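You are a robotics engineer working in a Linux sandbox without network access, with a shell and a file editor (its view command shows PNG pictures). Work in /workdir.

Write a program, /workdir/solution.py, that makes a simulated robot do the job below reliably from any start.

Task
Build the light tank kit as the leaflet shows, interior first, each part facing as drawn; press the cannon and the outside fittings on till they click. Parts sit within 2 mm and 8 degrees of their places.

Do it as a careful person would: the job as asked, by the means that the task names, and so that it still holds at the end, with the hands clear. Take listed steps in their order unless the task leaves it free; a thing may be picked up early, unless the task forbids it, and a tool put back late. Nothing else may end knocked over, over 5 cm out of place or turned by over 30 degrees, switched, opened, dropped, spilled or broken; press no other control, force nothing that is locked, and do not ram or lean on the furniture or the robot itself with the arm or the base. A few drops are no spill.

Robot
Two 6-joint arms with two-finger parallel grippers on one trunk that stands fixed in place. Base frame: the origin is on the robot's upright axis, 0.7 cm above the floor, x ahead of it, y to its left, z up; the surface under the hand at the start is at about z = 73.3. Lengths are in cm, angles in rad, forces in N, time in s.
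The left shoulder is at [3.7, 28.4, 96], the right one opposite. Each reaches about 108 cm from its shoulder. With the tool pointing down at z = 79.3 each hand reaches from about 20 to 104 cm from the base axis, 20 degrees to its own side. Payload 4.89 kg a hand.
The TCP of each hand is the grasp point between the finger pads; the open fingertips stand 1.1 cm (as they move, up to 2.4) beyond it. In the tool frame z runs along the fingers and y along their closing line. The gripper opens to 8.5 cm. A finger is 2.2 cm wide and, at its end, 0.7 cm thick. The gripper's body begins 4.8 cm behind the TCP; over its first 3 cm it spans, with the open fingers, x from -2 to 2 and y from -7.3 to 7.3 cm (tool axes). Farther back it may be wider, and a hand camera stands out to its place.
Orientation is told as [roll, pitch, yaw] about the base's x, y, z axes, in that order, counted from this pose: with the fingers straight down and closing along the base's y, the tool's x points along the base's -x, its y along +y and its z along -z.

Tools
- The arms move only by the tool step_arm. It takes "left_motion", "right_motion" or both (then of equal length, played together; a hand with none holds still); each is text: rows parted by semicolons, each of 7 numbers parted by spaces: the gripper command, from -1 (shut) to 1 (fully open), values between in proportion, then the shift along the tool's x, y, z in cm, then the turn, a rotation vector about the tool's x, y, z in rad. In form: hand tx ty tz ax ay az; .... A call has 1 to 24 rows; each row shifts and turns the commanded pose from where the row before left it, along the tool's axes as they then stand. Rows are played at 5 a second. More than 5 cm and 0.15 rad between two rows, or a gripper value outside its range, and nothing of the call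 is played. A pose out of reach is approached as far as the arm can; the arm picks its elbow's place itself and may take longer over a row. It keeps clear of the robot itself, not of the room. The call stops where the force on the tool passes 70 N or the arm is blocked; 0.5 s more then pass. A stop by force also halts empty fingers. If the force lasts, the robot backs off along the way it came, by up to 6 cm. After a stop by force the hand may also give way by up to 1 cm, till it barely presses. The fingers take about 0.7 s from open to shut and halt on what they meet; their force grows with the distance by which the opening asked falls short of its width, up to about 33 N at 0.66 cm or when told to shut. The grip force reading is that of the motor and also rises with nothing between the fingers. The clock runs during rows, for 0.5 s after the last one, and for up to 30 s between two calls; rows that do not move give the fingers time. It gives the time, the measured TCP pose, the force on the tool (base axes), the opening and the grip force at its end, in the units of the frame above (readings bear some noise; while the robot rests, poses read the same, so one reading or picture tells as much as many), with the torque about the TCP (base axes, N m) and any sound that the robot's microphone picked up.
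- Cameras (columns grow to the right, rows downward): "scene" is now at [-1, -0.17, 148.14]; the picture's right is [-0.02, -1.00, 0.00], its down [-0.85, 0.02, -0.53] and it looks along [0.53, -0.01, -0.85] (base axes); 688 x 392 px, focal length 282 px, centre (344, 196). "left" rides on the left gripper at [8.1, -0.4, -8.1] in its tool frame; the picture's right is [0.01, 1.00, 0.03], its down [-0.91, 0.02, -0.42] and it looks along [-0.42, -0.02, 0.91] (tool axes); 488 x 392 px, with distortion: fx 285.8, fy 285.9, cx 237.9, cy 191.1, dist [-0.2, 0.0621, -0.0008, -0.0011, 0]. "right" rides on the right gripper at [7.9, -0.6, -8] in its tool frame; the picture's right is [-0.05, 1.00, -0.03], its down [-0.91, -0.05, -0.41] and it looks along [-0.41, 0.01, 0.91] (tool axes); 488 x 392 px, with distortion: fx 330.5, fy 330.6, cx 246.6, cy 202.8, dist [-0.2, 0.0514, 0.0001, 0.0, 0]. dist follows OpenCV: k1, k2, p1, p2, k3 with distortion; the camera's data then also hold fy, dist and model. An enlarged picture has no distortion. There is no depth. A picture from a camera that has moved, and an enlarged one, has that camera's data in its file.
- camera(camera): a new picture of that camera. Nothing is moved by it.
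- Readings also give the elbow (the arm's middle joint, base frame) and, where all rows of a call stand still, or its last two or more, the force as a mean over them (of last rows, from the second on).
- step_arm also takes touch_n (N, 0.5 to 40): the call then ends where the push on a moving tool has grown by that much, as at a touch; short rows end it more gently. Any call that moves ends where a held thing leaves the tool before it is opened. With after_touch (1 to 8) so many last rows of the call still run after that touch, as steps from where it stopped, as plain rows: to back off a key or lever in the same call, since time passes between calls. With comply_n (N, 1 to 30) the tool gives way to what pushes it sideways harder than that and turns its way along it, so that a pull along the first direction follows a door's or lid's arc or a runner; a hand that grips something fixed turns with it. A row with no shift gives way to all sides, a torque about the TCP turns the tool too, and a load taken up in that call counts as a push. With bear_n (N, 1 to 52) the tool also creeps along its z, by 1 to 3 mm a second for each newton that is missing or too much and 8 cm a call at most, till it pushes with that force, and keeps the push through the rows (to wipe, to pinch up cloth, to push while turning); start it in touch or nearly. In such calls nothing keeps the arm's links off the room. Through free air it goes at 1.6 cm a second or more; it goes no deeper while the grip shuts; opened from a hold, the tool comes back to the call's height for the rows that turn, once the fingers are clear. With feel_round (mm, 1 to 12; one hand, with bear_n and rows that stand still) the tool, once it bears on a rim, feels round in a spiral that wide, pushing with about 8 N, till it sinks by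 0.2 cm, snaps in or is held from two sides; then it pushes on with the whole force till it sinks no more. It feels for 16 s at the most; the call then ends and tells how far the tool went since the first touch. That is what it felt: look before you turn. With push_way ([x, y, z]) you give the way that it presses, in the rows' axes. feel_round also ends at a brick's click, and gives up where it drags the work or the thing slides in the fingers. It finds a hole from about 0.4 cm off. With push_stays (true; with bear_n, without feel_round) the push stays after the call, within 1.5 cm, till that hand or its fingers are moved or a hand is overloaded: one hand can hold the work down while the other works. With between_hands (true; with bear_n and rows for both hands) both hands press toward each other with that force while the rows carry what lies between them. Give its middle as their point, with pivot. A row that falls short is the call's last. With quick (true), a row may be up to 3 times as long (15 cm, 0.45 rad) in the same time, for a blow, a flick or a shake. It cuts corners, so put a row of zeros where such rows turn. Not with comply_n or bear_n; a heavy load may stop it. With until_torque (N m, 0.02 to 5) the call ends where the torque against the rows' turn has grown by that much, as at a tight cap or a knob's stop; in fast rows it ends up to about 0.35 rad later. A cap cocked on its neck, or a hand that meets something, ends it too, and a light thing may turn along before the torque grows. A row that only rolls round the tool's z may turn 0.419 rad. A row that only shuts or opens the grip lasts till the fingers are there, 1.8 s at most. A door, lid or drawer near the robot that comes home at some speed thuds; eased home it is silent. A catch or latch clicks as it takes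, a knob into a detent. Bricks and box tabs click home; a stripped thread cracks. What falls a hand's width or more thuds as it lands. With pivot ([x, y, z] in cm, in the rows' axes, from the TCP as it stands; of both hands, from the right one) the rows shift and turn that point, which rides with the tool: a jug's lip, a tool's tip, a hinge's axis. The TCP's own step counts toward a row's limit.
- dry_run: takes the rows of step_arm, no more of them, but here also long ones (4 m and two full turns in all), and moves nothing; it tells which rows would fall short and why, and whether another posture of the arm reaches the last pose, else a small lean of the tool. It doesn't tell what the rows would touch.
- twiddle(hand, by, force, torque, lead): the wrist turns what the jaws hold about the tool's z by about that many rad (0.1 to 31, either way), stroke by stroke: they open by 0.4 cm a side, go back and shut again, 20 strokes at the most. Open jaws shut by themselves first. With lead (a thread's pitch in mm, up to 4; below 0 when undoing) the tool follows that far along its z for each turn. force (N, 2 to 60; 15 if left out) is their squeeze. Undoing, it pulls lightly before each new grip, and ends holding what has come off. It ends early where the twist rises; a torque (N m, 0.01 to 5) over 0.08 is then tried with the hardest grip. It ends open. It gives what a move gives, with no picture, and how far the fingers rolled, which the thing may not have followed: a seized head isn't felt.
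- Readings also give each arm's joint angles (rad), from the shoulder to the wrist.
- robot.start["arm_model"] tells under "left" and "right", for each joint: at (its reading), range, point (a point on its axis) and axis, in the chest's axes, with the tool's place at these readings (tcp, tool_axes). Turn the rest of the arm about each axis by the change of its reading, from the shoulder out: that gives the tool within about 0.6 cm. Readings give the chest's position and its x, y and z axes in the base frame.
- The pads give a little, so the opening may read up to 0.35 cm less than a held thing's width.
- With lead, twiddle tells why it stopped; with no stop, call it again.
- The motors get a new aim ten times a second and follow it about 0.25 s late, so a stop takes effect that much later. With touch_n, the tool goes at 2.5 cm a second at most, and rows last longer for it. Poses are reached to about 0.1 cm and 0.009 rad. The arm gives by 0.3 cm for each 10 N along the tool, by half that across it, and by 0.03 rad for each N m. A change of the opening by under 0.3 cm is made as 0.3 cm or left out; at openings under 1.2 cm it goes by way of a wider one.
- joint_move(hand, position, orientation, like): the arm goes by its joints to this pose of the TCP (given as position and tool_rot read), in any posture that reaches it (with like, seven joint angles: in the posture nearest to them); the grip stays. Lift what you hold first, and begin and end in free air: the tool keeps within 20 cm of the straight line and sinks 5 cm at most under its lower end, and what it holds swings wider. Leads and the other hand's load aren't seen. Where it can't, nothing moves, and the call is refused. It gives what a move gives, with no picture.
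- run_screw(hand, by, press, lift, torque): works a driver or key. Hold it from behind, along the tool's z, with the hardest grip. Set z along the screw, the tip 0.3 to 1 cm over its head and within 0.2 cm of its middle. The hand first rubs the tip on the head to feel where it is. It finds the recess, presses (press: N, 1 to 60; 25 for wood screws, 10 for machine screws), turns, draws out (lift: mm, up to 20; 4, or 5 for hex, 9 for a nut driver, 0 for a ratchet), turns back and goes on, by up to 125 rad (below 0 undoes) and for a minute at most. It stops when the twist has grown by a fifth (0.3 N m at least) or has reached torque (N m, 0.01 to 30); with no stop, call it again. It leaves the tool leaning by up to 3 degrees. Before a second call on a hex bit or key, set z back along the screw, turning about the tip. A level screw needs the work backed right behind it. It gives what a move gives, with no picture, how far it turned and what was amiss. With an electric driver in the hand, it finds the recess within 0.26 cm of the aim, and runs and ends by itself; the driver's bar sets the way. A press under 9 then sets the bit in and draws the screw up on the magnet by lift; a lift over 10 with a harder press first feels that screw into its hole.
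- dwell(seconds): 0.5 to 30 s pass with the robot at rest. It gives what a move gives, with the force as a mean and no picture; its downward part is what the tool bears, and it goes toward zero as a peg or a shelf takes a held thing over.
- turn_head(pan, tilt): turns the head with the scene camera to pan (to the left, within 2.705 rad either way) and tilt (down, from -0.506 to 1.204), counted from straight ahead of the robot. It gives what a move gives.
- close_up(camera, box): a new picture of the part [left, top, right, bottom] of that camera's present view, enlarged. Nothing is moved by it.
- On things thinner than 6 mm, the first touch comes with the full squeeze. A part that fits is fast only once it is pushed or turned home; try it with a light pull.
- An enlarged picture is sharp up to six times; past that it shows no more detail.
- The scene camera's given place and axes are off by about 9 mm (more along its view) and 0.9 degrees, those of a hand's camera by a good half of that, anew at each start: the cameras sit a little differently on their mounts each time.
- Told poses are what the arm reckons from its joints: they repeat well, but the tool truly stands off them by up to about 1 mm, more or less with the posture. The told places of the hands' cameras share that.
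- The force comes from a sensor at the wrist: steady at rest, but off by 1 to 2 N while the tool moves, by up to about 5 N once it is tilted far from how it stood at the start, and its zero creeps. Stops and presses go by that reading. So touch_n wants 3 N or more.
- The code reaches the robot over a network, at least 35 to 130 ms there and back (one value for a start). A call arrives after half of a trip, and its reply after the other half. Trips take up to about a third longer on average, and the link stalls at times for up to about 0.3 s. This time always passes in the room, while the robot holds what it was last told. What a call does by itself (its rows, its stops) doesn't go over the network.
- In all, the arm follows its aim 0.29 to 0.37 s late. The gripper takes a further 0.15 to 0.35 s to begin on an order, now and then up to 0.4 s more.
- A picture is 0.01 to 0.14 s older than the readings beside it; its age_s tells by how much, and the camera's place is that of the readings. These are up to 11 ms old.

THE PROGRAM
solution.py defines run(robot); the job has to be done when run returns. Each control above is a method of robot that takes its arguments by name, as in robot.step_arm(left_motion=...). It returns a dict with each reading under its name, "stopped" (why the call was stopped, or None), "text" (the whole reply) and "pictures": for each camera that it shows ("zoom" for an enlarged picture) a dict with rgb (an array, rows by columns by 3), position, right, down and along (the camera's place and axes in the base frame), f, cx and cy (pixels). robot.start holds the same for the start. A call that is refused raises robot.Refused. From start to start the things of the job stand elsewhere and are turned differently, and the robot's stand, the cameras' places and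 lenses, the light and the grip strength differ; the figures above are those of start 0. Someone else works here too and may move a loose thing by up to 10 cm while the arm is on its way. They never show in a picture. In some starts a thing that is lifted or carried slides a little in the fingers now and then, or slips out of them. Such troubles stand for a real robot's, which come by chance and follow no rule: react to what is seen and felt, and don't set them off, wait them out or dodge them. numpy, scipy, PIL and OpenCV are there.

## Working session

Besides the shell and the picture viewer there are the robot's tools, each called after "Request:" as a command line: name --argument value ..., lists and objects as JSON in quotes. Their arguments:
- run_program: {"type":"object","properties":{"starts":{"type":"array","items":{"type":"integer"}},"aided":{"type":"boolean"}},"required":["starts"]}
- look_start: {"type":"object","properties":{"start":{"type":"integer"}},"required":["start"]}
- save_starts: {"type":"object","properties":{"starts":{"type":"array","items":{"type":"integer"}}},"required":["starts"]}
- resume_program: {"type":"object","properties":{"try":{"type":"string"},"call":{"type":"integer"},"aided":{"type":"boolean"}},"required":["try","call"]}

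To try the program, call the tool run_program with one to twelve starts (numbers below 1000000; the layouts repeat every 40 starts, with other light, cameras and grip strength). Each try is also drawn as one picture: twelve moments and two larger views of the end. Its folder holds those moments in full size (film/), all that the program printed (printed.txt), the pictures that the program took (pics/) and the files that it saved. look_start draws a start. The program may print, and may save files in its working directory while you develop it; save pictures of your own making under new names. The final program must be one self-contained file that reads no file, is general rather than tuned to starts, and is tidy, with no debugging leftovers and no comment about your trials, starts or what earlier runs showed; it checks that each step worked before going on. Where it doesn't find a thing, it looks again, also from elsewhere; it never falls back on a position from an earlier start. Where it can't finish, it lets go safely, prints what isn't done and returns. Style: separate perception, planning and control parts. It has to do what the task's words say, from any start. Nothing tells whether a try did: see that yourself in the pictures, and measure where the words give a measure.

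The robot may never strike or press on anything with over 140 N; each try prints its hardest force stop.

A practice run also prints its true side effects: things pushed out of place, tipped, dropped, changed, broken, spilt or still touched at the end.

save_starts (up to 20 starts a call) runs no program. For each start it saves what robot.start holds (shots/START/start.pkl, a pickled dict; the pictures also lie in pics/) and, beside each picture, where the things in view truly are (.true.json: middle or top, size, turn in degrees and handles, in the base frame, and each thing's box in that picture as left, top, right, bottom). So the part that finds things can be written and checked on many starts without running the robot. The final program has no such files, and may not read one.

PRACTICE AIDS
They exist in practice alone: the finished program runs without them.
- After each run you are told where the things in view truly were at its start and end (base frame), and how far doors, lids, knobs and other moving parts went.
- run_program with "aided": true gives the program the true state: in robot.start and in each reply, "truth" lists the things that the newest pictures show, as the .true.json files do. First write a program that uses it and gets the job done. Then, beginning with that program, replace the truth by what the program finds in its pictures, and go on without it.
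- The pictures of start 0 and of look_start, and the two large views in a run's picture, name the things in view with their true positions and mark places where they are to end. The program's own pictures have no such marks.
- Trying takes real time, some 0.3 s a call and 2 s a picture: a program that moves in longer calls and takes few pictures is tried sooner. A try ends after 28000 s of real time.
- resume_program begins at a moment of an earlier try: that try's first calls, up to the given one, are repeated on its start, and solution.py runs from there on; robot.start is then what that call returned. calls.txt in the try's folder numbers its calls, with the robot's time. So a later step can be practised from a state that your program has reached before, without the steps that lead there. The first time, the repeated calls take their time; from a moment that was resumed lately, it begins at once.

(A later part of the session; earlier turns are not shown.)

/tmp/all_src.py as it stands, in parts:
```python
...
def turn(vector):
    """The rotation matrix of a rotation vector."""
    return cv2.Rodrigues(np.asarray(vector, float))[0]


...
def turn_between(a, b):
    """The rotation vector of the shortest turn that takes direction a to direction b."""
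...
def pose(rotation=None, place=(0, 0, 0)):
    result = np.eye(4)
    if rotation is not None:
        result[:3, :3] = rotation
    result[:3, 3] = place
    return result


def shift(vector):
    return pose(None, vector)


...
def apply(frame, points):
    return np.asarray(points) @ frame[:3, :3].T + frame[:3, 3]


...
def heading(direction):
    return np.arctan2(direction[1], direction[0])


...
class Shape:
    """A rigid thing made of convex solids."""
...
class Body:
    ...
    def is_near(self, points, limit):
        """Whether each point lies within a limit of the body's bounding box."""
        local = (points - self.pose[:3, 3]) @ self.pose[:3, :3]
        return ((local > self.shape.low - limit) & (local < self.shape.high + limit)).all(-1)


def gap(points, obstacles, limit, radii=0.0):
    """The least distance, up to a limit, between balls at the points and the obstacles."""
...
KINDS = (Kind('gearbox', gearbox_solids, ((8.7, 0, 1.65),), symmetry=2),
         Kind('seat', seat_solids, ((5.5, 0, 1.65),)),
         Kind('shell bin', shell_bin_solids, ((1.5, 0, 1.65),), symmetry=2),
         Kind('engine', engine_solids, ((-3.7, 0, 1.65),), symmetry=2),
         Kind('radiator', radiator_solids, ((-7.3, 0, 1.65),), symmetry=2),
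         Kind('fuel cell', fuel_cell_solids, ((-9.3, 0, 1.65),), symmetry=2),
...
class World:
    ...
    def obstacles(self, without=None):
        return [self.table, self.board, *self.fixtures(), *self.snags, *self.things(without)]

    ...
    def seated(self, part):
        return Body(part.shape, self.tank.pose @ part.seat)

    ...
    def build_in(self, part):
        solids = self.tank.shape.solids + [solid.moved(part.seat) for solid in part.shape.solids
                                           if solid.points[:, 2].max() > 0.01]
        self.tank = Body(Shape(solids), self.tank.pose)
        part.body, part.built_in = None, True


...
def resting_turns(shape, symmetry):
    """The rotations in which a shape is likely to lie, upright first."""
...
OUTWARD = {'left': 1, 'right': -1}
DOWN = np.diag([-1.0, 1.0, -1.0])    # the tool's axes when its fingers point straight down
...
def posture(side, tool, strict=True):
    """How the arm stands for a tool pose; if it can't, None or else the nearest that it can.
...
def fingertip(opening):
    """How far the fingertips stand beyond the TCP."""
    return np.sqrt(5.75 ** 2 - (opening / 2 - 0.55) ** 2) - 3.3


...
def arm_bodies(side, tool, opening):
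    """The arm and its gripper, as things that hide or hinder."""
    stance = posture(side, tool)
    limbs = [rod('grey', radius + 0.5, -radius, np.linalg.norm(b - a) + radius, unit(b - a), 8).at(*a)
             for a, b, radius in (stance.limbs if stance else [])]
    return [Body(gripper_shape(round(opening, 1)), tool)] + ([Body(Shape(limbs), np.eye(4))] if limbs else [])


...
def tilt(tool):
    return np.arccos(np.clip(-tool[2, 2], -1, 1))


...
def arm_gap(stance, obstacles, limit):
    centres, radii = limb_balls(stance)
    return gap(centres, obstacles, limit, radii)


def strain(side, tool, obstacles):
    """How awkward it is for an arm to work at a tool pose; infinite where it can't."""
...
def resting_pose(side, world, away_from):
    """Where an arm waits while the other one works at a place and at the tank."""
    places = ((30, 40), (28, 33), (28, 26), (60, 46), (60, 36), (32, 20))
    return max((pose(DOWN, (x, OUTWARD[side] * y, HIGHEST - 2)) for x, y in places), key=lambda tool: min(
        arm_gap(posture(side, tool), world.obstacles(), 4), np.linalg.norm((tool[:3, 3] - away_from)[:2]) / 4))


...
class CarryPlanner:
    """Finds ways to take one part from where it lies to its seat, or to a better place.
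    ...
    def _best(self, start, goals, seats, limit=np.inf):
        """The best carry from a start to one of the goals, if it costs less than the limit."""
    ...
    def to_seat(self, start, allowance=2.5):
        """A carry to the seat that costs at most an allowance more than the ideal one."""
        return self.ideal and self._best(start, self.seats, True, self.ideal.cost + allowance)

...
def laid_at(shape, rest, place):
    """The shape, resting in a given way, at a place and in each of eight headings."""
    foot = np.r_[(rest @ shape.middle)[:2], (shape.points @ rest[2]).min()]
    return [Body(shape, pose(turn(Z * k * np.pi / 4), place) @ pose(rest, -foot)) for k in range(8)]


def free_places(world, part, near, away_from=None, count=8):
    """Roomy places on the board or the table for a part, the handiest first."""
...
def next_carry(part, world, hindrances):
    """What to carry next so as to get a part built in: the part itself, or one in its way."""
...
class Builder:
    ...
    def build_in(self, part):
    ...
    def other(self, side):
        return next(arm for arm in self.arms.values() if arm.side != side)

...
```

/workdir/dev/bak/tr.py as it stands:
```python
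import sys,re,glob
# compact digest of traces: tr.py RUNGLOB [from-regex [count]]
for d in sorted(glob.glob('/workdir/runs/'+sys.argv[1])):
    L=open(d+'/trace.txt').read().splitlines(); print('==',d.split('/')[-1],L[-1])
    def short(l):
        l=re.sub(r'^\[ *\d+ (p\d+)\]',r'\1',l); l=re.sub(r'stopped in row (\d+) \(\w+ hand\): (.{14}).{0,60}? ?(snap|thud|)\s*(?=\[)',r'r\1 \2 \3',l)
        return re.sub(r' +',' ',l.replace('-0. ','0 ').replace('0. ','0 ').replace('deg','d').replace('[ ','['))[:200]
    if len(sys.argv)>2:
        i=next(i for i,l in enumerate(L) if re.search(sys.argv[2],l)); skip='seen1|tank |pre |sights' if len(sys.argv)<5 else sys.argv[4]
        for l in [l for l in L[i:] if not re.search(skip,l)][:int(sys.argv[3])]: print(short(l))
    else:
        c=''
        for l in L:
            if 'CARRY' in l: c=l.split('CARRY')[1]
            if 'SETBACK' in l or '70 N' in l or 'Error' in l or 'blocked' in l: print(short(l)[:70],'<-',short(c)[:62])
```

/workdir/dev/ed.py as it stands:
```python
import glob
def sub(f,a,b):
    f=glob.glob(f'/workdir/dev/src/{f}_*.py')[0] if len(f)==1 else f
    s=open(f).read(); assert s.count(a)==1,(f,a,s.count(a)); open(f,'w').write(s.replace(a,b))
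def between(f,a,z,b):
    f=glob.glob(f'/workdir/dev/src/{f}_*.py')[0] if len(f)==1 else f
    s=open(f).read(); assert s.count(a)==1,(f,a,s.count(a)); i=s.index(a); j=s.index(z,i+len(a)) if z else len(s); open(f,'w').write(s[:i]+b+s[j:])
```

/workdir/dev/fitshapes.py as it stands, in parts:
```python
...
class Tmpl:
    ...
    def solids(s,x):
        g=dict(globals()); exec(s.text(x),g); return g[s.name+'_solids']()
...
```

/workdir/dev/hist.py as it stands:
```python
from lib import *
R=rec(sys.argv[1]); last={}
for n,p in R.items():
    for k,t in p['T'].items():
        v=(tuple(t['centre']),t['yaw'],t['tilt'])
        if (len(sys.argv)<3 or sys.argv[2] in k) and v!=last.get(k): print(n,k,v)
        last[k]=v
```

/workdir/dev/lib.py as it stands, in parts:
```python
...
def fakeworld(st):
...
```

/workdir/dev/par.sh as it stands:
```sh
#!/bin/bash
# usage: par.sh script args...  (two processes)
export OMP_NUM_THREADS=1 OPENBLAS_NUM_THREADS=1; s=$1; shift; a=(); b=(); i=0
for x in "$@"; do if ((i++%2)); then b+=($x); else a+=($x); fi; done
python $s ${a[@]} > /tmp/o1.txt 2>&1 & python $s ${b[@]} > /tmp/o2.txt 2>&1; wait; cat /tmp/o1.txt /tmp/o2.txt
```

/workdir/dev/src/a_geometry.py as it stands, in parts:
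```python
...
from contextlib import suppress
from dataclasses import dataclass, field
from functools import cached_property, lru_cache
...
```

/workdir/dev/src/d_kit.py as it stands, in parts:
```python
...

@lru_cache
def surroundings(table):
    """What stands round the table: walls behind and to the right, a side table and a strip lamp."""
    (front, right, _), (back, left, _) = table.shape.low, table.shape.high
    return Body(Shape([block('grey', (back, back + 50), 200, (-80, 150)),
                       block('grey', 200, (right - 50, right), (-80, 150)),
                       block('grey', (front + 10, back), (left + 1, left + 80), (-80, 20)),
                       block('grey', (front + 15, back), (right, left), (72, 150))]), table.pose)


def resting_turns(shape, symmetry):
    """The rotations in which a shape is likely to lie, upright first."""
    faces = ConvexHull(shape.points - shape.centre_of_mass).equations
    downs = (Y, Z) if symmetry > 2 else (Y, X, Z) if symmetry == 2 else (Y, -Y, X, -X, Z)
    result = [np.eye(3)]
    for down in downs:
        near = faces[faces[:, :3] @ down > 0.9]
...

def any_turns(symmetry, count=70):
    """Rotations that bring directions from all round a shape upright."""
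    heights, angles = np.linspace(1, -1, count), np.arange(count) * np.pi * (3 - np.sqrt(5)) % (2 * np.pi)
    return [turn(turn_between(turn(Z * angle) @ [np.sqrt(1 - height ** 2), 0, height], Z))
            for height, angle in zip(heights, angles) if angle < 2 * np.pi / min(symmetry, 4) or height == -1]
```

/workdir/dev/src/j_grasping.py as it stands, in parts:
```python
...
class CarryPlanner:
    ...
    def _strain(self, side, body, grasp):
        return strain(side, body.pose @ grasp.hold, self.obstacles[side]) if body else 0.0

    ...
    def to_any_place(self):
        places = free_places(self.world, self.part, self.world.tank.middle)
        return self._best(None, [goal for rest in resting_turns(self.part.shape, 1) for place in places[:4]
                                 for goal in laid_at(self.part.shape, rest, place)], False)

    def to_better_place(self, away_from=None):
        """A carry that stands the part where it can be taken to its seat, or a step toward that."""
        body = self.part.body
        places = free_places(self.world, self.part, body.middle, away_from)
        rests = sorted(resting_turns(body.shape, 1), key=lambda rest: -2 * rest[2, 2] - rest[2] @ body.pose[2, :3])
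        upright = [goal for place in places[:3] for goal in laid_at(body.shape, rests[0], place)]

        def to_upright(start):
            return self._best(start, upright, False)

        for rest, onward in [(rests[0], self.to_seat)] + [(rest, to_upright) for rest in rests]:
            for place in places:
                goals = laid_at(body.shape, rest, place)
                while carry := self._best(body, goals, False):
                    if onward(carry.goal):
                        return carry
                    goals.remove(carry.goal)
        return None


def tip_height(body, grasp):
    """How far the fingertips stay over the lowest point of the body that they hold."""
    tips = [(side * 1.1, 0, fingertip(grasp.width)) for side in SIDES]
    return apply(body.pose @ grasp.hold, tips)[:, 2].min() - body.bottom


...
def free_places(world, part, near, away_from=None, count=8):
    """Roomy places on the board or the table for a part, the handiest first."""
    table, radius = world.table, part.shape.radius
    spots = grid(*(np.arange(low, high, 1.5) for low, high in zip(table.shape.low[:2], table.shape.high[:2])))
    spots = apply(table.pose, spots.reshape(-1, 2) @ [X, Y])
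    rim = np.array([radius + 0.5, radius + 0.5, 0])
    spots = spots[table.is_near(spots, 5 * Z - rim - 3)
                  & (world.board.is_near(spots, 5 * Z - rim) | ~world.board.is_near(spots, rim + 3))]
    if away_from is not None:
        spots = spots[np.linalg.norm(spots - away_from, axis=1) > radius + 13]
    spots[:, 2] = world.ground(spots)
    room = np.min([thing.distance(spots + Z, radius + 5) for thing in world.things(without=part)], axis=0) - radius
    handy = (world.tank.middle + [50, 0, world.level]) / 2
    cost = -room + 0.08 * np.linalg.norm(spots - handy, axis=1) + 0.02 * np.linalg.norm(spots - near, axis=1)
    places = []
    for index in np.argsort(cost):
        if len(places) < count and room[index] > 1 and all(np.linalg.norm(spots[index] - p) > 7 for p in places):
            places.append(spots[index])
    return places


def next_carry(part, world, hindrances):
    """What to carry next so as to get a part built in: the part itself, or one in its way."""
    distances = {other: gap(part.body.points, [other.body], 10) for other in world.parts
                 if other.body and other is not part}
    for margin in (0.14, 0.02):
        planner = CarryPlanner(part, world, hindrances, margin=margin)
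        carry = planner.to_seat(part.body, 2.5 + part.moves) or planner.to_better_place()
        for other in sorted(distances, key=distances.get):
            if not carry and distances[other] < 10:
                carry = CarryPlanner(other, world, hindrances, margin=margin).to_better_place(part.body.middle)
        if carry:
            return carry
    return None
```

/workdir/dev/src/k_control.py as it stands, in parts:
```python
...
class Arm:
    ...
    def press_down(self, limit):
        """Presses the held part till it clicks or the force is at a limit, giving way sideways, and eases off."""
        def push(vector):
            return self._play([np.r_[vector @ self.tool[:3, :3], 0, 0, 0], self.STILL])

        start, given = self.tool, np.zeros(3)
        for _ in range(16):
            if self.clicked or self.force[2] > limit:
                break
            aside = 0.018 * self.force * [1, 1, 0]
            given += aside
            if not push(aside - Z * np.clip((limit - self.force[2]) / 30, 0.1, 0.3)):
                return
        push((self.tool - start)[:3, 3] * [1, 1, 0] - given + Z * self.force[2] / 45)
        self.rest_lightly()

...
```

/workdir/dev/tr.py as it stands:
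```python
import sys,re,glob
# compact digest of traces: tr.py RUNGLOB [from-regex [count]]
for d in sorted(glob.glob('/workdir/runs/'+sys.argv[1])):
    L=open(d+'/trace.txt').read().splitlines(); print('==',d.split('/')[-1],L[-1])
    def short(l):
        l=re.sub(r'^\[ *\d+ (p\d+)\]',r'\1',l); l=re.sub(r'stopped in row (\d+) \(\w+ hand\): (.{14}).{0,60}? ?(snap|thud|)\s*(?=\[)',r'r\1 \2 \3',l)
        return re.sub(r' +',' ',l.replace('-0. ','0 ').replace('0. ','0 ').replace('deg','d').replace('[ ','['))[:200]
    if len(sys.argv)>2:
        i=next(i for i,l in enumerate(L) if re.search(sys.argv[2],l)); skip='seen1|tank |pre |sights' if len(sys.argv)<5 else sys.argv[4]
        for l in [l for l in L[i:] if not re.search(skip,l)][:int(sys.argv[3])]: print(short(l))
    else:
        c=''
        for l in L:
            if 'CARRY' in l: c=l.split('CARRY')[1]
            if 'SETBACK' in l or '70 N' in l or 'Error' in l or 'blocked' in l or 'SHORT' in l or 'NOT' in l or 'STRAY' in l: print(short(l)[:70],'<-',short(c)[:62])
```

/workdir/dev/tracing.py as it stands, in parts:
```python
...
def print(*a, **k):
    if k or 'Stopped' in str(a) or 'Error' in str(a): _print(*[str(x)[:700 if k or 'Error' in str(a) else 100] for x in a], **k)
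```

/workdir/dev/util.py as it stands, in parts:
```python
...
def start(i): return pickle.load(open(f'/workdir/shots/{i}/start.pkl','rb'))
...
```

```bash
cd /workdir/dev && grep -h "TIPS\|CAL" ../runs/016_*/trace.txt | cut -c1-70; python tr.py '016_*' | cut -c1-140; cat /tmp/plan_all.txt | grep -v "s $" | cut -c1-220
```

```text
[  71 p17] CAL [79.91 -2.79 75.42] -88.93 size 0.9704 l0.80 l0.78 l0.8
[ 106 p20] TIPS [np.float64(0.061), np.float64(0.091)]
[  74 p17] CAL [72.48 -1.75 75.77] -107.23 size 0.9984 l0.75 l0.72 l0.
[ 108 p20] TIPS [np.float64(-0.108), np.float64(-0.038)]
[  71 p17] CAL [70.94  1.58 74.37] -43.90 size 0.9322 l0.74 l0.70 l0.8
[ 104 p20] TIPS [np.float64(0.051), np.float64(0.021)]
== 016_start1 [1268 p168] END
p74 SETBACK it has moved <-  turret deck left c4.4 t0/0 X z1.35 w5.63 f0.45 o1.1 SEAT
== 016_start2 [1289 p174] END
p66 STRAY fuel cell 0.44 (array([58.1, 1.1, 76.6]), array([0.7 , 0.72, <-  fuel cell right c1.2 t0/0 Y z1.71 w3.59 f0.00 o1.1 MOVE [57.9
p67 SETBACK it has moved <-  fuel cell left c4.1 t44/45 Y z1.59 w3.59 f0.00 o1.1 MOVE [57.
p78 STRAY fuel cell 0.41 (array([59.9, 10.3, 76.6]), array([0.58, 0.81 <-  fuel cell left c4.1 t44/45 Y z1.59 w3.59 f0.00 o1.1 MOVE [57.
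p88 SETBACK it has slipped from the fingers <-  nose deck right c3.1 t8/0 X z0.85 w5.79 f0.22 o1.1 SEAT
p174 SETBACK the nose deck could not be built in <-  searchlight right c1.4 t0/0 Y z0.59 w1.40 f0.00 o1.1 MOVE [76
== 016_start39 [1260 p175] END
p81 SETBACK it has slipped from the fingers <-  exhaust deck right c2.6 t0/0 X z0.78 w4.94 f0.00 o1.1 SEAT
0 51s drum r c3.8 t43/45 X z1.49 f0.00 o1.1 MOVE; drum l c3.8 t28/59 X z1.34 f0.00 o1.1 MOVE
2 59s fuel cel l c3.7 t44/45 X z2.01 f0.00 o1.1 MOVE; drum r c5.3 t28/59 X z1.40 f0.00 o1.1 MOVE
4 90s nose dec r c5.1 t15/14 X z0.97 f0.00 o1.1; drum r c4.0 t58/30 X z1.17 f0.00 o1.1 MOVE; drum r c4.0 t28/59 X z1.64 f0.00 o1.1 MOVE
6 53s drum r c3.9 t58/30 X z1.23 f0.00 o1.1 MOVE
8 51s drum r c3.7 t43/45 X z1.50 f0.00 o1.1 MOVE
14 47s drum l c4.5 t28/59 X z1.32 f0.00 o1.1 MOVE
16 72s grille d l c4.0 t0/0 X z1.48 f0.45 o1.1 16s
18 55s drum r c5.4 t43/45 X z1.24 f0.00 o0.6 MOVE
20 52s nose dec r c5.1 t15/14 X z0.90 f0.00 o1.1; searchli r c8.2 t25/59 X z0.77 f0.22 o1.1 MOVE
22 74s searchli r c10.0 t25/59 X z0.76 f0.45 o1.1 MOVE; drum l c4.2 t28/59 X z1.52 f0.00 o1.1 MOVE
24 56s drum r c3.6 t43/45 X z1.50 f0.00 o1.1 MOVE
26 58s searchli r c7.7 t55/30 X z0.25 f0.45 o1.1 MOVE
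28 67s drum r c4.0 t43/45 X z1.45 f0.00 o1.1 MOVE
30 53s drum l c4.0 t43/45 X z1.35 f0.00 o1.1 MOVE
32 59s nose dec r c5.0 t15/14 X z0.98 f0.00 o1.1; drum l c3.6 t43/45 X z1.48 f0.00 o1.1 MOVE; drum l c4.0 t28/59 X z1.32 f0.00 o1.1 MOVE
34 62s drum r c3.8 t28/59 X z1.36 f0.00 o1.1 MOVE
36 74s turret d r c2.3 t29/29 X z1.01 f0.00 o1.1 MOVE; turret d r c2.3 t29/29 X z1.01 f0.00 o1.1 MOVE; turret d r c2.3 t29/29 X z1.01 f0.00 o1.1 MOVE; turret d r c10.2 t29/30 X z1.94 f0.56 o1.1
1 42s searchli l c8.6 t25/59 X z0.78 f0.22 o1.1 MOVE; drum l c4.0 t43/45 X z1.10 f0.00 o1.1 MOVE
5 57s drum l c3.9 t28/59 X z1.62 f0.00 o1.1 MOVE
7 95s drum r c4.3 t28/59 X z1.52 f0.00 o1.1 MOVE
9 43s drum l c4.7 t28/59 X z1.37 f0.00 o1.1 MOVE; drum l c4.4 t28/59 X z1.37 f0.00 o1.1 MOVE
11 48s drum l c3.7 t43/45 X z1.47 f0.00 o1.1 MOVE
13 49s drum r c4.2 t28/59 X z1.33 f0.00 o1.1 MOVE
15 46s drum r c3.9 t28/59 X z1.34 f0.00 o1.1 MOVE; drum l c5.0 t28/59 X z1.34 f0.00 o1.1 MOVE
17 73s searchli r c8.3 t40/45 X z0.25 f0.56 o1.1 MOVE; drum l c3.9 t28/59 X z1.29 f0.00 o1.1 MOVE
21 48s nose dec r c5.4 t15/15 X z0.91 f0.00 o1.1; drum r c4.5 t28/59 X z1.27 f0.00 o1.1 MOVE
23 60s exhaust  r c4.5 t14/14 X z0.76 f0.00 o1.1; searchli r c8.5 t25/59 X z0.76 f0.22 o1.1 MOVE
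25 68s drum r c1.0 t1/1 X z1.63 f0.00 o1.1 MOVE; crate r c2.2 t30/30 Y z0.94 f0.00 o1.1 MOVE; searchli r c7.6 t55/30 X z0.18 f0.45 o1.1 MOVE; turret deck NOPLAN; drum l c5.7 t28/59 X z1.11 f0.00 o1.1 MOVE
27 64s searchli l c8.4 t25/59 X z0.78 f0.22 o1.1 MOVE; drum l c4.1 t28/59 X z1.28 f0.00 o1.1 MOVE; drum NOPLAN
29 64s searchli r c7.3 t25/59 X z1.07 f0.00 o1.1 MOVE
31 51s drum r c4.4 t28/59 X z1.35 f0.00 o1.1 MOVE
33 58s nose dec r c4.9 t15/15 X z1.05 f0.00 o1.1; searchli r c6.9 t25/59 X z0.79 f0.22 o1.1 MOVE; drum r c3.8 t58/30 X z1.32 f0.00 o1.1 MOVE
35 55s drum r c4.2 t43/45 X z1.38 f0.00 o1.1 MOVE
37 51s drum r c4.4 t28/59 X z1.28 f0.00 o1.1 MOVE
```

```bash
cd /workdir/dev && python tr.py '016_start2' 'CARRY nose' 34 'seen1|tank |pre |let go|held|r[0-9]+ ch|stopped in' | cut -c1-170; python hist.py 016_start2 'tank nose deck' | head -12 | cut -c1-200
```

```text
== 016_start2 [1289 p174] END
p87 CARRY nose deck right c3.1 t8/0 X z0.85 w5.79 f0.22 o1.1 SEAT
p88 SETBACK it has slipped from the fingers
p97 seen2 turret 0.73 [56.5 -26.1 77.4] t0; nose deck 0.67 [61.2 -19.6 76.9] t174; crate 0.64 [70.1 -22.3 76.6] t0; searchlight 0.63 [65.7 -26.9 76.5] t86 | unseen []
p99 seen4 turret 0.56 [56.6 -26.1 77.4] t0; nose deck 0.54 [61.3 -19.6 76.8] t175; crate 0.59 [70.2 -22.3 76.6] t0; searchlight 0.59 [65.8 -26.9 76.5] t84 | unseen []
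p99 CARRY turret right c2.1 t0/0 Y z1.06 w5.51 f0.00 o1.1 MOVE [59.36 7.08 77.42]
p101 seen2 turret 0.72 [56.5 -26.1 77.4] t0; searchlight 0.63 [65.7 -26.9 76.5] t87; nose deck 0.58 [61.3 -19.6 76.8] t175 | unseen []
p101 CARRY turret right c2.0 t0/0 Y z0.66 w5.51 f0.00 o1.1 MOVE [59.36 7.08 77.42]
p104 seen2 searchlight 0.63 [65.7 -26.9 76.5] t87; nose deck 0.60 [61.2 -19.6 76.8] t175; crate 0.61 [70.1 -22.3 76.6] t0 | unseen []
p106 seen4 nose deck 0.53 [61.2 -19.6 76.8] t175; crate 0.48 [70 -22.3 76.6] t0; searchlight 0.48 [65.6 -26.9 76.5] t86 | unseen []
p106 CARRY crate right c0.9 t0/0 Y z0.47 w1.84 f0.00 o1.1 MOVE [58. -3.44 76.56]
p108 seen2 crate 0.69 [70 -22.3 76.6] t0; searchlight 0.63 [65.6 -27. 76.5] t87 | unseen []
p108 CARRY crate right c0.9 t0/0 Y z0.47 w1.84 f0.00 o1.1 MOVE [58. -3.44 76.56]
p111 seen2 nose deck 0.59 [61.1 -19.5 76.8] t175; searchlight 0.61 [65.5 -26.8 76.5] t89 | unseen []
p113 seen4 nose deck 0.52 [61.2 -19.6 76.8] t175; searchlight 0.46 [65.7 -27. 76.5] t87 | unseen []
p113 CARRY searchlight right c7.9 t57/30 X z0.15 w2.20 f0.45 o1.1 MOVE [76.24 -21.2 76.82]
p115 seen2 searchlight 0.68 [65.6 -26.9 76.5] t87 | unseen []
p117 seen4 searchlight 0.48 [65.7 -26.9 76.5] t85 | unseen []
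p117 CARRY searchlight right c7.7 t55/30 X z0.15 w2.20 f0.45 o1.1 MOVE [76.24 -21.2 76.82]
p120 seen2 nose deck 0.71 [61.1 -19.5 76.8] t176 | unseen []
p122 seen4 nose deck 0.53 [61.4 -19.5 76.8] t175 | unseen []
p122 CARRY searchlight right c1.5 t0/0 Y z0.34 w1.40 f0.00 o1.1 MOVE [76.24 -21.2 76.82]
p124 seen2 searchlight 0.58 [76.2 -21.3 76.8] t0 | unseen []
p124 CARRY searchlight right c1.5 t0/0 Y z0.34 w1.40 f0.00 o1.1 MOVE [76.24 -21.2 76.82]
p127 seen2 nose deck 0.60 [61.2 -19.6 76.8] t175 | unseen []
p129 seen4 nose deck 0.62 [61.2 -19.6 76.8] t175 | unseen []
p129 CARRY searchlight right c1.4 t0/0 Y z0.34 w1.40 f0.00 o1.1 MOVE [76.24 -21.2 76.82]
p131 seen2 searchlight 0.56 [76.1 -21. 76.8] t0 | unseen []
p131 CARRY searchlight right c1.4 t0/0 Y z0.34 w1.40 f0.00 o1.1 MOVE [76.24 -21.2 76.82]
p134 seen2 nose deck 0.61 [61. -19.5 76.8] t176 | unseen []
p136 seen4 nose deck 0.50 [61.3 -19.5 76.8] t175 | unseen []
p136 CARRY searchlight right c1.4 t0/0 Y z0.34 w1.40 f0.00 o1.1 MOVE [76.24 -21.2 76.82]
p138 seen2 searchlight 0.67 [76.4 -21.1 76.8] t0 | unseen []
p138 CARRY searchlight right c1.4 t0/0 Y z0.34 w1.40 f0.00 o1.1 MOVE [76.24 -21.2 76.82]
p141 seen2 nose deck 0.63 [61.1 -19.6 76.8] t175 | unseen []
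1 tank nose deck ((55.8, -39.0, 76.8), 93.0, 8)
89 tank nose deck ((61.1, -19.6, 76.7), 25.0, 175)
```

```bash
cd /workdir/dev && python tr.py '016_start1' 'CARRY cannon' 200 'seen|tank |pre |held|load|BUILT' | cut -c1-110 | tail -62
```

```text
p144 left push [85.68 -5.01 82.84] [-0.8, 0.7, 4.5] 4.37
p144 left push [85.67 -5.02 82.82] [-1.6, 1.0, 9.4] 4.37
p144 left push snap [85.64 -5. 82.74] [-2.2, -0.1, 12.4] 4.37
p144 left push [85.65 -4.99 82.74] [-1.3, 1.6, 8.1] 4.37
p144 left bear3 [85.66 -5. 82.73] [-0.7, 1.1, 2.8] 4.37
p144 let go at [-0.03 -0.04 -0.05] [0.1 -0.2 -0.2]d 4.37
p145 seated 0.66 [-0.01 -0.03 0 ] [0 0 0.]d* | 0.53 [-0.02 0.18 0.17] [6.5 0.7 -0.1]d
p147 CARRY crate right c1.4 t0/0 X z0.42 w4.33 f0.00 o1.1 SEAT
p150 right r18 changed by as [74.07 -5.28 82.84] [3.6, 0.8, -1.9] 4.37
p150 right push [74.09 -5.28 82.72] [3.3, 0.3, 0.8] 4.37
p150 right push [74.1 -5.25 82.59] [0.3, 0.0, 5.5] 4.37
p150 right push snap [74.1 -5.24 82.48] [-1.2, -1.0, 10.5] 4.37
p150 right push [74.09 -5.24 82.48] [2.6, -0.2, 5.9] 4.37
p150 right bear3 [74.09 -5.24 82.48] [3.7, 0.4, 1.7] 4.37
p150 let go at [-0.03 0.12 -0.08] [-0.2 -0.4 180 ]d 4.37
p151 seated 0.68 [-0.01 0.04 0 ] [0 0 0.]d* | 0.70 [-0.02 0.01 0.08] [0.4 0.2 0.1]d
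p153 CARRY drum left c1.4 t0/0 X z0.37 w3.49 f0.00 o1.1 SEAT
p156 left r13 changed by as [85.76 5.05 82.62] [-0.4, 0.5, 1.4] 3.48
p156 left push [85.77 5.05 82.61] [-1.0, 0.9, 5.3] 3.48
p156 left push [85.79 5.05 82.61] [-1.9, 1.2, 10.5] 3.48
p156 left push [85.78 5.05 82.6 ] [-0.9, 1.4, 15.0] 3.48
p156 left push [85.79 5.06 82.6 ] [-1.0, -0.7, 18.3] 3.48
p156 left push [85.79 5.05 82.6 ] [-2.0, 1.3, 20.0] 3.48
p156 left push [85.77 5.07 82.6 ] [0.2, -0.5, 21.3] 3.48
p156 left push [85.8 5.06 82.6 ] [-2.7, 1.0, 14.0] 3.48
p156 left bear3 [85.8 5.05 82.61] [-0.7, 0.6, 2.4] 3.48
p156 left push [85.8 5.05 82.61] [-1.8, 1.0, 7.3] 3.48
p156 left push [85.79 5.05 82.6 ] [-0.3, 0.7, 11.8] 3.48
p156 left push [85.79 5.06 82.6 ] [-0.9, -0.7, 16.6] 3.48
p156 left push [85.79 5.05 82.59] [-2.4, 1.6, 22.2] 3.48
p156 left push [85.79 5.06 82.59] [-3.4, 0.0, 27.1] 3.48
p156 left push [85.79 5.06 82.58] [-1.7, 0.0, 31.7] 3.48
p156 left push [85.78 5.06 82.57] [-2.8, 0.3, 37.0] 3.48
p156 left push snap [85.77 5.09 82.48] [-1.1, 0.4, 40.2] 3.48
p156 left push [85.8 5.08 82.48] [-6.1, 3.0, 26.2] 3.48
p156 left bear3 [85.8 5.08 82.48] [-1.1, 0.6, 4.0] 3.48
p156 let go at [-0.05 0.05 -0.02] [0.4 0 0 ]d 3.48
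p157 seated 0.55 [0 -0.04 0 ] [0 0 0.1]d* | 0.62 [-0.13 -0.63 0.27] [-19.2 4.1 3.3]d
p161 CARRY drum left c3.8 t41/45 X z1.32 w3.49 f0.00 o1.1 MOVE [65.23 -1.83 76.61]
p162 left r18 changed by as [63.4 -1.77 78.53] [-0.2, 0.3, 0.1] 3.48
p162 let go at [6.53 -8.88 -4.34] [0.7 0 -0.7]d 3.48
p164 CARRY drum left c1.2 t0/0 X z0.37 w3.49 f0.00 o1.1 SEAT
p167 left r13 changed by as [73.58 4.85 82.62] [0.2, 0.5, 0.9] 3.48
p167 left push [73.59 4.85 82.61] [1.3, 0.7, 5.4] 3.48
p167 left push [73.58 4.84 82.6 ] [-0.5, 1.4, 11.2] 3.48
p167 left push [73.6 4.83 82.59] [-1.6, 2.2, 17.0] 3.48
p167 left push [73.63 4.84 82.59] [-1.8, 0.3, 18.7] 3.48
p167 left push [73.63 4.85 82.58] [-0.5, 0.3, 20.5] 3.48
p167 left push [73.66 4.83 82.61] [-0.5, 1.0, 11.5] 3.48
p167 left bear3 [73.63 4.82 82.63] [-0.6, 0.9, 2.6] 3.48
p167 left push [73.61 4.82 82.61] [0.4, 1.3, 7.7] 3.48
p167 left push [73.65 4.82 82.61] [-2.5, 2.1, 13.8] 3.48
p167 left push [73.66 4.83 82.6 ] [-2.0, 0.5, 19.0] 3.48
p167 left push [73.65 4.84 82.59] [-1.9, 0.7, 24.3] 3.48
p167 left push [73.65 4.84 82.58] [-3.4, 1.3, 30.2] 3.48
p167 left push [73.64 4.84 82.57] [-2.6, 1.8, 35.3] 3.48
p167 left push snap [73.6 4.86 82.48] [-3.6, 1.3, 39.2] 3.48
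p167 left push [73.62 4.85 82.49] [-4.7, 2.9, 23.2] 3.48
p167 left bear3 [73.63 4.86 82.49] [2.5, 0.5, 1.9] 3.48
p167 let go at [0 0.09 -0.11] [ 0.5 0.5 -179.7]d 3.48
p168 seated 0.74 [0.04 0 0 ] [0 0 0.]d* | 0.63 [0.02 -0.6 0.05] [-24.8 0.6 0.6]d
p168 END
```

```bash
cd /workdir/dev && cat > t29.py <<'E'
from lib import *
import time
def stable(shape,sym):
    P=shape.points-shape.centre_of_mass; F=ConvexHull(P).equations; out=[]
    for f in F[np.argsort(-F[:,3])]:
        R=turn(turn_between(f[:3],-Z)); Q=P@R.T; S=Q[Q[:,2]<Q[:,2].min()+0.02,:2]
        try: m=-ConvexHull(S).equations[:,2].max()
        except Exception: continue
        a=np.degrees(np.arctan2(m,-f[3]))
        if a>4 and all(max(f[:3]@turn(Z*2*np.pi*k/sym)@(o[0]*[1,s,1]) for k in range(sym) for s in (1,-1))<.9 for o in out): out.append((f[:3],a,R))
    return out
st=5
for i in map(int,sys.argv[1:]):
    res=[]
    for j,(n,a,R) in enumerate(stable(Shape(KINDS[i].solids()),KINDS[i].symmetry)):
        if n[2]<-.99: continue
        W=fakeworld(st); other={'left':'right','right':'left'}
        for p in W.parts:
            if p.kind is KINDS[i]: break
            W.build_in(p)
        p.body=laid_at(p.shape,R,free_places(W,p,W.tank.middle)[1])[(i+3*j)%8]; s='(%s %d)'%(' '.join('%.1f'%x for x in n).replace('-0.0','0').replace('0.0','0'),a); t0=time.time()
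        for k in range(5):
            rest={k:resting_pose(k,W,p.body.middle) for k in OUTWARD}; H={k:arm_bodies(other[k],rest[other[k]],8.5) for k in OUTWARD}
            c=next_carry(p,W,H)
            if not c or c.part is not p: s+=' NOPLAN'; break
            if c.seats: s+=' ok'; break
            s+=' %s%.0f/f%.1f>t%d'%('XYZ'[np.abs(c.grasp.hold[:3,1]).argmax()],c.cost,c.fall,np.degrees(np.arccos(np.clip(c.goal.pose[2,2],-1,1)))); p.body=c.goal; p.moves+=1
        res.append(s+(' %ds'%(time.time()-t0))*(time.time()-t0>15))
    print(KINDS[i].name,'; '.join(res),flush=True)
E
time ./par.sh t29.py $(seq 0 16)
```

```text
gearbox (1.0 0 0 24) Z1/f0.0>t90 Y4/f0.0>t0 ok; (0 1.0 0 37) X1/f0.0>t90 X4/f0.0>t0 ok
shell bin (0 1.0 0 25) X1/f0.0>t90 X4/f0.0>t0 ok; (-1.0 0 0 23) Y4/f0.0>t0 ok; (0 0 1.0 26) Y4/f0.0>t90 Y4/f0.0>t0 ok
radiator (1.0 0 0 59) Y5/f0.0>t0 ok; (0 1.0 0 21) X4/f0.0>t0 ok; (0 0 1.0 8) X4/f0.0>t90 X4/f0.0>t0 ok
nose deck (0 -0.1 1.0 8) NOPLAN; (-1.0 0 0 11) NOPLAN; (0 -1.0 0 8) X4/f0.0>t0 ok
exhaust deck (0 0 1.0 42) NOPLAN; (-0.7 0 0.7 4) NOPLAN; (1.0 0 0 11) NOPLAN; (0 -1.0 0 7) X4/f0.0>t0 ok
turret (0.1 0.1 1.0 15) NOPLAN; (0 -1.0 0 13) NOPLAN; (-1.0 0 0 11) NOPLAN; (-0.7 -0.7 0 4) Y5/f0.0>t0 ok
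searchlight (0 1.0 -0.1 36) X8/f0.2>t0 ok; (1.0 0 0.1 12) Y5/f0.0>t0 ok; (-1.0 0 0.2 18) Y1/f0.0>t100 Y6/f0.0>t0 ok
hatch (0 0 1.0 31) X7/f0.2>t89 X9/f0.5>t0 ok; (-0.8 -0.6 0 4) Y8/f0.6>t0 ok
drum (0 1.0 0 27) X4/f0.0>t0 ok; (-1.0 0 0 13) Y4/f0.0>t0 ok
seat (-1.0 0 0 50) Y1/f0.0>t90 Y5/f0.0>t0 ok; (0 1.0 0 5) X4/f0.0>t0 ok; (1.0 0 0 22) Y4/f0.0>t0 ok; (0.7 0 0.7 20) Y3/f0.0>t90 Y5/f0.0>t0 ok
engine (0 1.0 -0.1 11) X4/f0.0>t0 ok; (0 0 1.0 20) X5/f0.0>t83 X4/f0.0>t0 ok; (1.0 0 0 17) Y4/f0.0>t0 ok
fuel cell (-1.0 0 0 61) Y4/f0.0>t0 ok; (0 -1.0 0 23) X4/f0.0>t0 ok; (0 0 1.0 9) X4/f0.0>t90 X4/f0.0>t0 ok
turret deck (0 0 1.0 4) NOPLAN; (1.0 0 0 11) NOPLAN; (-1.0 0 0 11) NOPLAN; (0 -1.0 0 7) X4/f0.0>t0 ok
grille deck (0 0 1.0 71) NOPLAN; (-1.0 0 0 12) NOPLAN; (1.0 0 0 12) NOPLAN; (0 1.0 0 7) NOPLAN
cannon (0 0 1.0 29) NOPLAN; (0 -1.0 0 21) NOPLAN; (-1.0 0 0 25) NOPLAN
cupola (0 0 1.0 31) Y6/f0.0>t89 Y9/f0.6>t0 ok; (-0.4 -0.9 0 10) Y9/f0.6>t0 ok
crate (0 0 1.0 51) X5/f0.0>t85 X4/f0.0>t0 ok; (0 1.0 -0.1 4) X6/f0.0>t0 ok; (1.0 0 0 18) Y4/f0.0>t0 ok
real	2m21.313s
user	4m0.910s
sys	0m0.654s
```

```bash
cd /workdir/dev && cat > e3.py <<'E'
from ed import *
sub('k',"aside = 0.018 *","aside = 0.013 *")
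sub('d',"def any_turns(",'''@lru_cache
def stable_turns(shape):
    """The rotations in which a shape can be set down: upright, then the steadiest first."""
    points = shape.points - shape.centre_of_mass
    faces, margins = ConvexHull(points).equations, {}
    for index, face in enumerate(faces):
        footprint = points[points @ face[:3] + face[3] > -0.02] @ turn(turn_between(face[:3], -Z))[:2].T
        margins[index] = ConvexHull(footprint, qhull_options='QJ').equations[:, 2].max() / face[3]
    downs = [-Z]
    for index in sorted(margins, key=margins.get, reverse=True):
        if margins[index] > 0.065 and (np.array(downs) @ faces[index, :3]).max() < 0.6:
            downs.append(faces[index, :3])
    return [turn(turn_between(down, -Z)) for down in downs]


def any_turns(''')
sub('j',"return strain(side, body.pose @ grasp.hold, self.obstacles[side]) if body else 0.0","return strain(side, body.pose @ grasp.hold, [body, *self.obstacles[side]]) if body else 0.0")
sub('j',"for rest in resting_turns(self.part.shape, 1) for place in places[:4]","for rest in stable_turns(self.part.shape) for place in places[:4]")
between('j',"    def to_better_place(","def tip_height",'''    def _staging(self, start, rests, places, onward):
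        """A carry to one of the rests at one of the places, from where the onward planner finds a way."""
        for rest, place in itertools.product(rests, places):
            goals = laid_at(start.shape, rest, place)
            while carry := self._best(start, goals, False):
                if onward(carry.goal):
                    return carry
                goals.remove(carry.goal)
        return None

    def to_better_place(self, away_from=None):
        """A carry that stands the part where it can be taken to its seat, or a step toward that.

        A part that can't be stood upright at once is first laid on another face, and if that
        can't be done either, it is first turned round as it lies.
        """
        body, rests = self.part.body, stable_turns(self.part.shape)
        places = free_places(self.world, self.part, body.middle, away_from)
        as_it_lies = [max(rests, key=lambda rest: rest[2] @ body.pose[2, :3])]

        def to_upright(start):
            return self._best(start, [goal for place in places[:3] for goal in laid_at(body.shape, rests[0], place)], False)

        def to_other_face(start, count=2):
            return self._staging(start, rests, places[:count], to_upright)

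        return (self._staging(body, rests[:1], places, self.to_seat) or to_other_face(body, len(places))
                or self._staging(body, as_it_lies, places[:2], to_other_face))


''')
between('j',"    distances = {other: gap(part.body.points",None,'''    distances = {other: gap(part.body.points, [other.body], 10) for other in world.parts
                 if other.body and other is not part}
    neighbours = sorted((other for other in distances if distances[other] < 10), key=distances.get)

    def carry_without(others, margin):
        planner = CarryPlanner(part, replace(world, parts=[p for p in world.parts if p not in others]), hindrances,
                               margin=margin)
        return planner.to_seat(part.body, 2.5 + part.moves) or planner.to_better_place()

    for margin in (0.14, 0.02):
        if carry := carry_without([], margin):
            return carry
        count = next((n for n in range(1, len(neighbours) + 1) if carry_without(neighbours[:n], margin)), 0)
        for other in reversed(neighbours[:count]):
            if carry := CarryPlanner(other, world, hindrances, margin=margin).to_better_place(part.body):
                return carry
    return None


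''')
sub('j',"""    if away_from is not None:
        spots = spots[np.linalg.norm(spots - away_from, axis=1) > radius + 13]""","""    if away_from:
        spots = spots[~away_from.is_near(spots, radius + 10)]""")
sub('a',"import dataclass, field","import dataclass, field, replace")
E
python e3.py; time ./par.sh t29.py 6 7 8 9 10 11 13 14; ./par.sh t17.py 36 25 | grep -v "t0/0" | cut -c1-120
```

```text
nose deck (0 -0.1 1.0 8) X5/f0.0>t90 X4/f0.0>t0 ok; (-1.0 0 0 11) NOPLAN; (0 -1.0 0 8) X4/f0.0>t0 ok
exhaust deck (0 0 1.0 42) X4/f0.0>t90 X4/f0.0>t0 ok; (-0.7 0 0.7 4) Z11/f0.0>t90 X4/f0.0>t0 ok; (1.0 0 0 11) NOPLAN; (0 -1.0 0 7) X4/f0.0>t0 ok
turret (0.1 0.1 1.0 15) Y4/f0.0>t90 Y3/f0.0>t0 ok; (0 -1.0 0 13) Z5/f0.0>t90 Y4/f0.0>t0 ok; (-1.0 0 0 11) Y1/f0.0>t90 Y4/f0.0>t0 ok; (-0.7 -0.7 0 4) Y5/f0.0>t0 ok
cupola (0 0 1.0 31) X6/f0.0>t89 X9/f0.6>t0 ok 15s; (-0.4 -0.9 0 10) Y9/f0.6>t0 ok
turret deck (0 0 1.0 4) X4/f0.0>t90 X4/f0.0>t0 ok 15s; (1.0 0 0 11) Z6/f0.0>t90 X4/f0.0>t0 ok; (-1.0 0 0 11) Z6/f0.0>t90 X4/f0.0>t0 ok 15s; (0 -1.0 0 7) X4/f0.0>t0 ok
grille deck (0 0 1.0 71) X5/f0.0>t90 X4/f0.0>t0 ok 20s; (-1.0 0 0 12) Z6/f0.0>t90 X4/f0.0>t0 ok 16s; (1.0 0 0 12) Z6/f0.0>t90 X4/f0.0>t0 ok 16s; (0 1.0 0 7) X3/f0.0>t90 X4/f0.0>t0 ok 23s
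cannon (0 0 1.0 29) Y5/f0.0>t90 Y4/f0.0>t0 ok; (0 -1.0 0 21) Z4/f0.0>t90 Y5/f0.0>t0 ok; (-1.0 0 0 25) Z2/f0.0>t90 Y4/f0.0>t0 ok
hatch (0 0 1.0 31) X7/f0.2>t89 X9/f0.5>t0 ok 23s; (-0.8 -0.6 0 4) Y8/f0.6>t0 ok
turret d r c2.3 t29/29 X z1.01 f0.00 o1.1 MOVE 0.2 9.8 0.1s [7, 26, 16, 7, 32]
turret d r c2.3 t29/29 X z1.01 f0.00 o1.1 MOVE 0.2 6.7 0.1s [7, 26, 16, 7, 31]
turret d r c2.3 t29/29 X z1.01 f0.00 o1.1 MOVE 0.2 7.1 0.1s [7, 26, 16, 7, 31]
turret d r c2.3 t29/29 X z1.01 f0.00 o1.1 MOVE 0.2 7.7 0.1s [7, 26, 16, 7, 31]
turret d r c10.2 t29/30 X z1.94 f0.56 o1.1 0.2 2.6 0.1s [29, 29, 16, 7, 30]
turret r c2.8 t15/15 Y z1.17 f0.00 o1.1 0.2 1.0 0.1s [29, 20, 14, 7, 20]
searchli l c7.2 t25/59 X z0.77 f0.22 o1.1 MOVE 0.4 0.8 0.1s [19, 19, 14, 7, 9]
drum l c3.8 t43/45 X z1.52 f0.00 o1.1 MOVE 0.2 0.9 0.1s [33, 18, 20, 7, 23]
drum r c3.8 t43/45 X z1.52 f0.00 o1.1 MOVE 0.2 0.2 0.1s [35, 20, 14, 7, 15]
36 77s 
engine r c3.1 t14/15 Y z2.22 f0.00 o1.1 0.2 2.1 0.1s [33, 23, 19, 7, 20]
searchli r c7.7 t55/30 X z0.18 f0.45 o1.1 MOVE 0.3 0.8 0.1s [25, 19, 15, 7, 13]
crate r c2.2 t30/30 Y z0.94 f0.00 o1.1 MOVE 0.2 1.9 0.1s [30, 21, 14, 7, 8]
drum r c1.0 t1/1 X z1.63 f0.00 o1.1 MOVE 0.2 1.7 0.1s [32, 22, 15, 7, 17]
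drum l c5.7 t28/59 X z1.11 f0.00 o1.1 MOVE 0.4 0.2 0.1s [28, 19, 18, 7, 18]
drum r c0.9 t1/1 X z1.63 f0.00 o1.1 MOVE 0.3 1.1 0.1s [22, 22, 18, 7, 8]
drum l c5.7 t28/59 X z1.11 f0.00 o1.1 MOVE 0.3 0.2 0.1s [28, 19, 18, 7, 18]
25 73s turret deck NOPLAN
real	2m59.815s
user	4m3.426s
sys	0m0.415s
```

```bash
cd /workdir/dev && cat > t30.py <<'E'
from lib import *
for st in map(int,sys.argv[1:]):
    W=fakeworld(st); other={'left':'right','right':'left'}
    for p in W.parts:
        if p.kind.name=='turret deck': break
        W.build_in(p)
    print(st,'hull',W.tank.middle,np.degrees(heading(W.tank.pose[:3,0])).round(),'part',p.body.middle,np.degrees(heading(p.body.pose[:3,0])).round(),p.size,'leaflet',W.leaflet.middle,gap(W.tank.points,[W.leaflet],20))
    rest={k:resting_pose(k,W,p.body.middle) for k in OUTWARD}; H={k:arm_bodies(other[k],rest[other[k]],8.5) for k in OUTWARD}
    P=CarryPlanner(p,W,H); c=P.ideal
    print(' ideal',c and (c.side,c.cost,np.degrees(tilt(c.goal.pose@c.grasp.hold)),c.fall,apply(c.grasp.hold,[0,0,fingertip(c.grasp.width)])))
    for side in OUTWARD:
      for k in (1,-1):
        out=[]
        for lean in (-.52,-.26,0,.26,.52):
          tool=W.seated(p).pose@pose(turn(Z*k*np.pi/2)@DOWN@turn(Y*lean),(0,0,1.3))@shift(-2*Z); s=posture(side,tool,False)
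          g=[arm_gap(s,[o],3) for o in P.obstacles[side]]
          out.append('%.1f(s%.2f r%.1f o%d %.1f)'%(strain(side,tool,P.obstacles[side]),s.stretch,s.roll,np.argmin(g),min(g)))
        print(' ',side,k,*out)
E
./par.sh t30.py 36 25
```

```text
36 hull [71.    -1.9   79.257] -99.0 part [ 78.5   -46.2    76.051] -132.0 1.0629116776547536 leaflet [101.825  -1.212  89.3  ] 9.106390365610538
 ideal ('right', np.float64(3.8964419160933157), np.float64(8.537736462515939e-07), 0.45, array([0.   , 0.016, 1.513]))
  left 1 0.8(s0.01 r0.3 o0 3.0) 0.4(s0.19 r0.3 o0 3.0) 0.3(s0.44 r0.3 o0 3.0) 0.5(s0.73 r0.3 o0 3.0) inf(s1.00 r0.2 o0 3.0)
  left -1 inf(s1.00 r-2.9 o0 3.0) inf(s0.73 r-2.9 o0 3.0) 0.4(s0.44 r-2.8 o0 3.0) 0.5(s0.19 r-2.8 o0 3.0) 0.9(s0.01 r-2.8 o0 3.0)
  right 1 0.7(s-0.09 r-0.5 o0 3.0) 0.4(s0.06 r-0.5 o0 3.0) 0.3(s0.26 r-0.5 o0 3.0) 0.5(s0.49 r-0.5 o0 3.0) 0.9(s0.76 r-0.4 o0 3.0)
  right -1 1.0(s0.76 r2.8 o0 3.0) 0.6(s0.49 r2.7 o0 3.0) 0.4(s0.26 r2.6 o0 3.0) 0.5(s0.06 r2.6 o0 3.0) 0.9(s-0.09 r2.6 o0 3.0)
25 hull [72.8    4.3   78.413] -89.0 part [ 71.9   -43.6    75.313] -88.0 1.0147675120172313 leaflet [103.609  -1.154  88.498] 11.22894601241729
 ideal ('left', np.float64(3.9039460889927753), np.float64(1.2074182697257333e-06), 0.45, array([-0.   , -0.061,  1.427]))
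  left 1 0.8(s-0.03 r0.4 o0 3.0) 0.4(s0.14 r0.4 o0 3.0) 0.3(s0.37 r0.4 o0 3.0) 0.5(s0.64 r0.3 o0 3.0) inf(s0.93 r0.3 o0 3.0)
  left -1 inf(s0.93 r-2.9 o0 3.0) 0.6(s0.64 r-2.8 o0 3.0) 0.4(s0.37 r-2.8 o0 3.0) 0.5(s0.14 r-2.7 o0 3.0) 0.9(s-0.03 r-2.7 o0 3.0)
  right 1 0.8(s0.05 r-0.4 o0 3.0) 0.4(s0.23 r-0.4 o0 3.0) 0.3(s0.46 r-0.4 o0 3.0) 0.5(s0.74 r-0.4 o0 3.0) inf(s1.00 r-0.3 o0 3.0)
  right -1 inf(s1.00 r2.8 o0 3.0) 0.6(s0.74 r2.8 o0 3.0) 0.4(s0.46 r2.7 o0 3.0) 0.5(s0.23 r2.7 o0 3.0) 0.9(s0.05 r2.7 o0 3.0)
```

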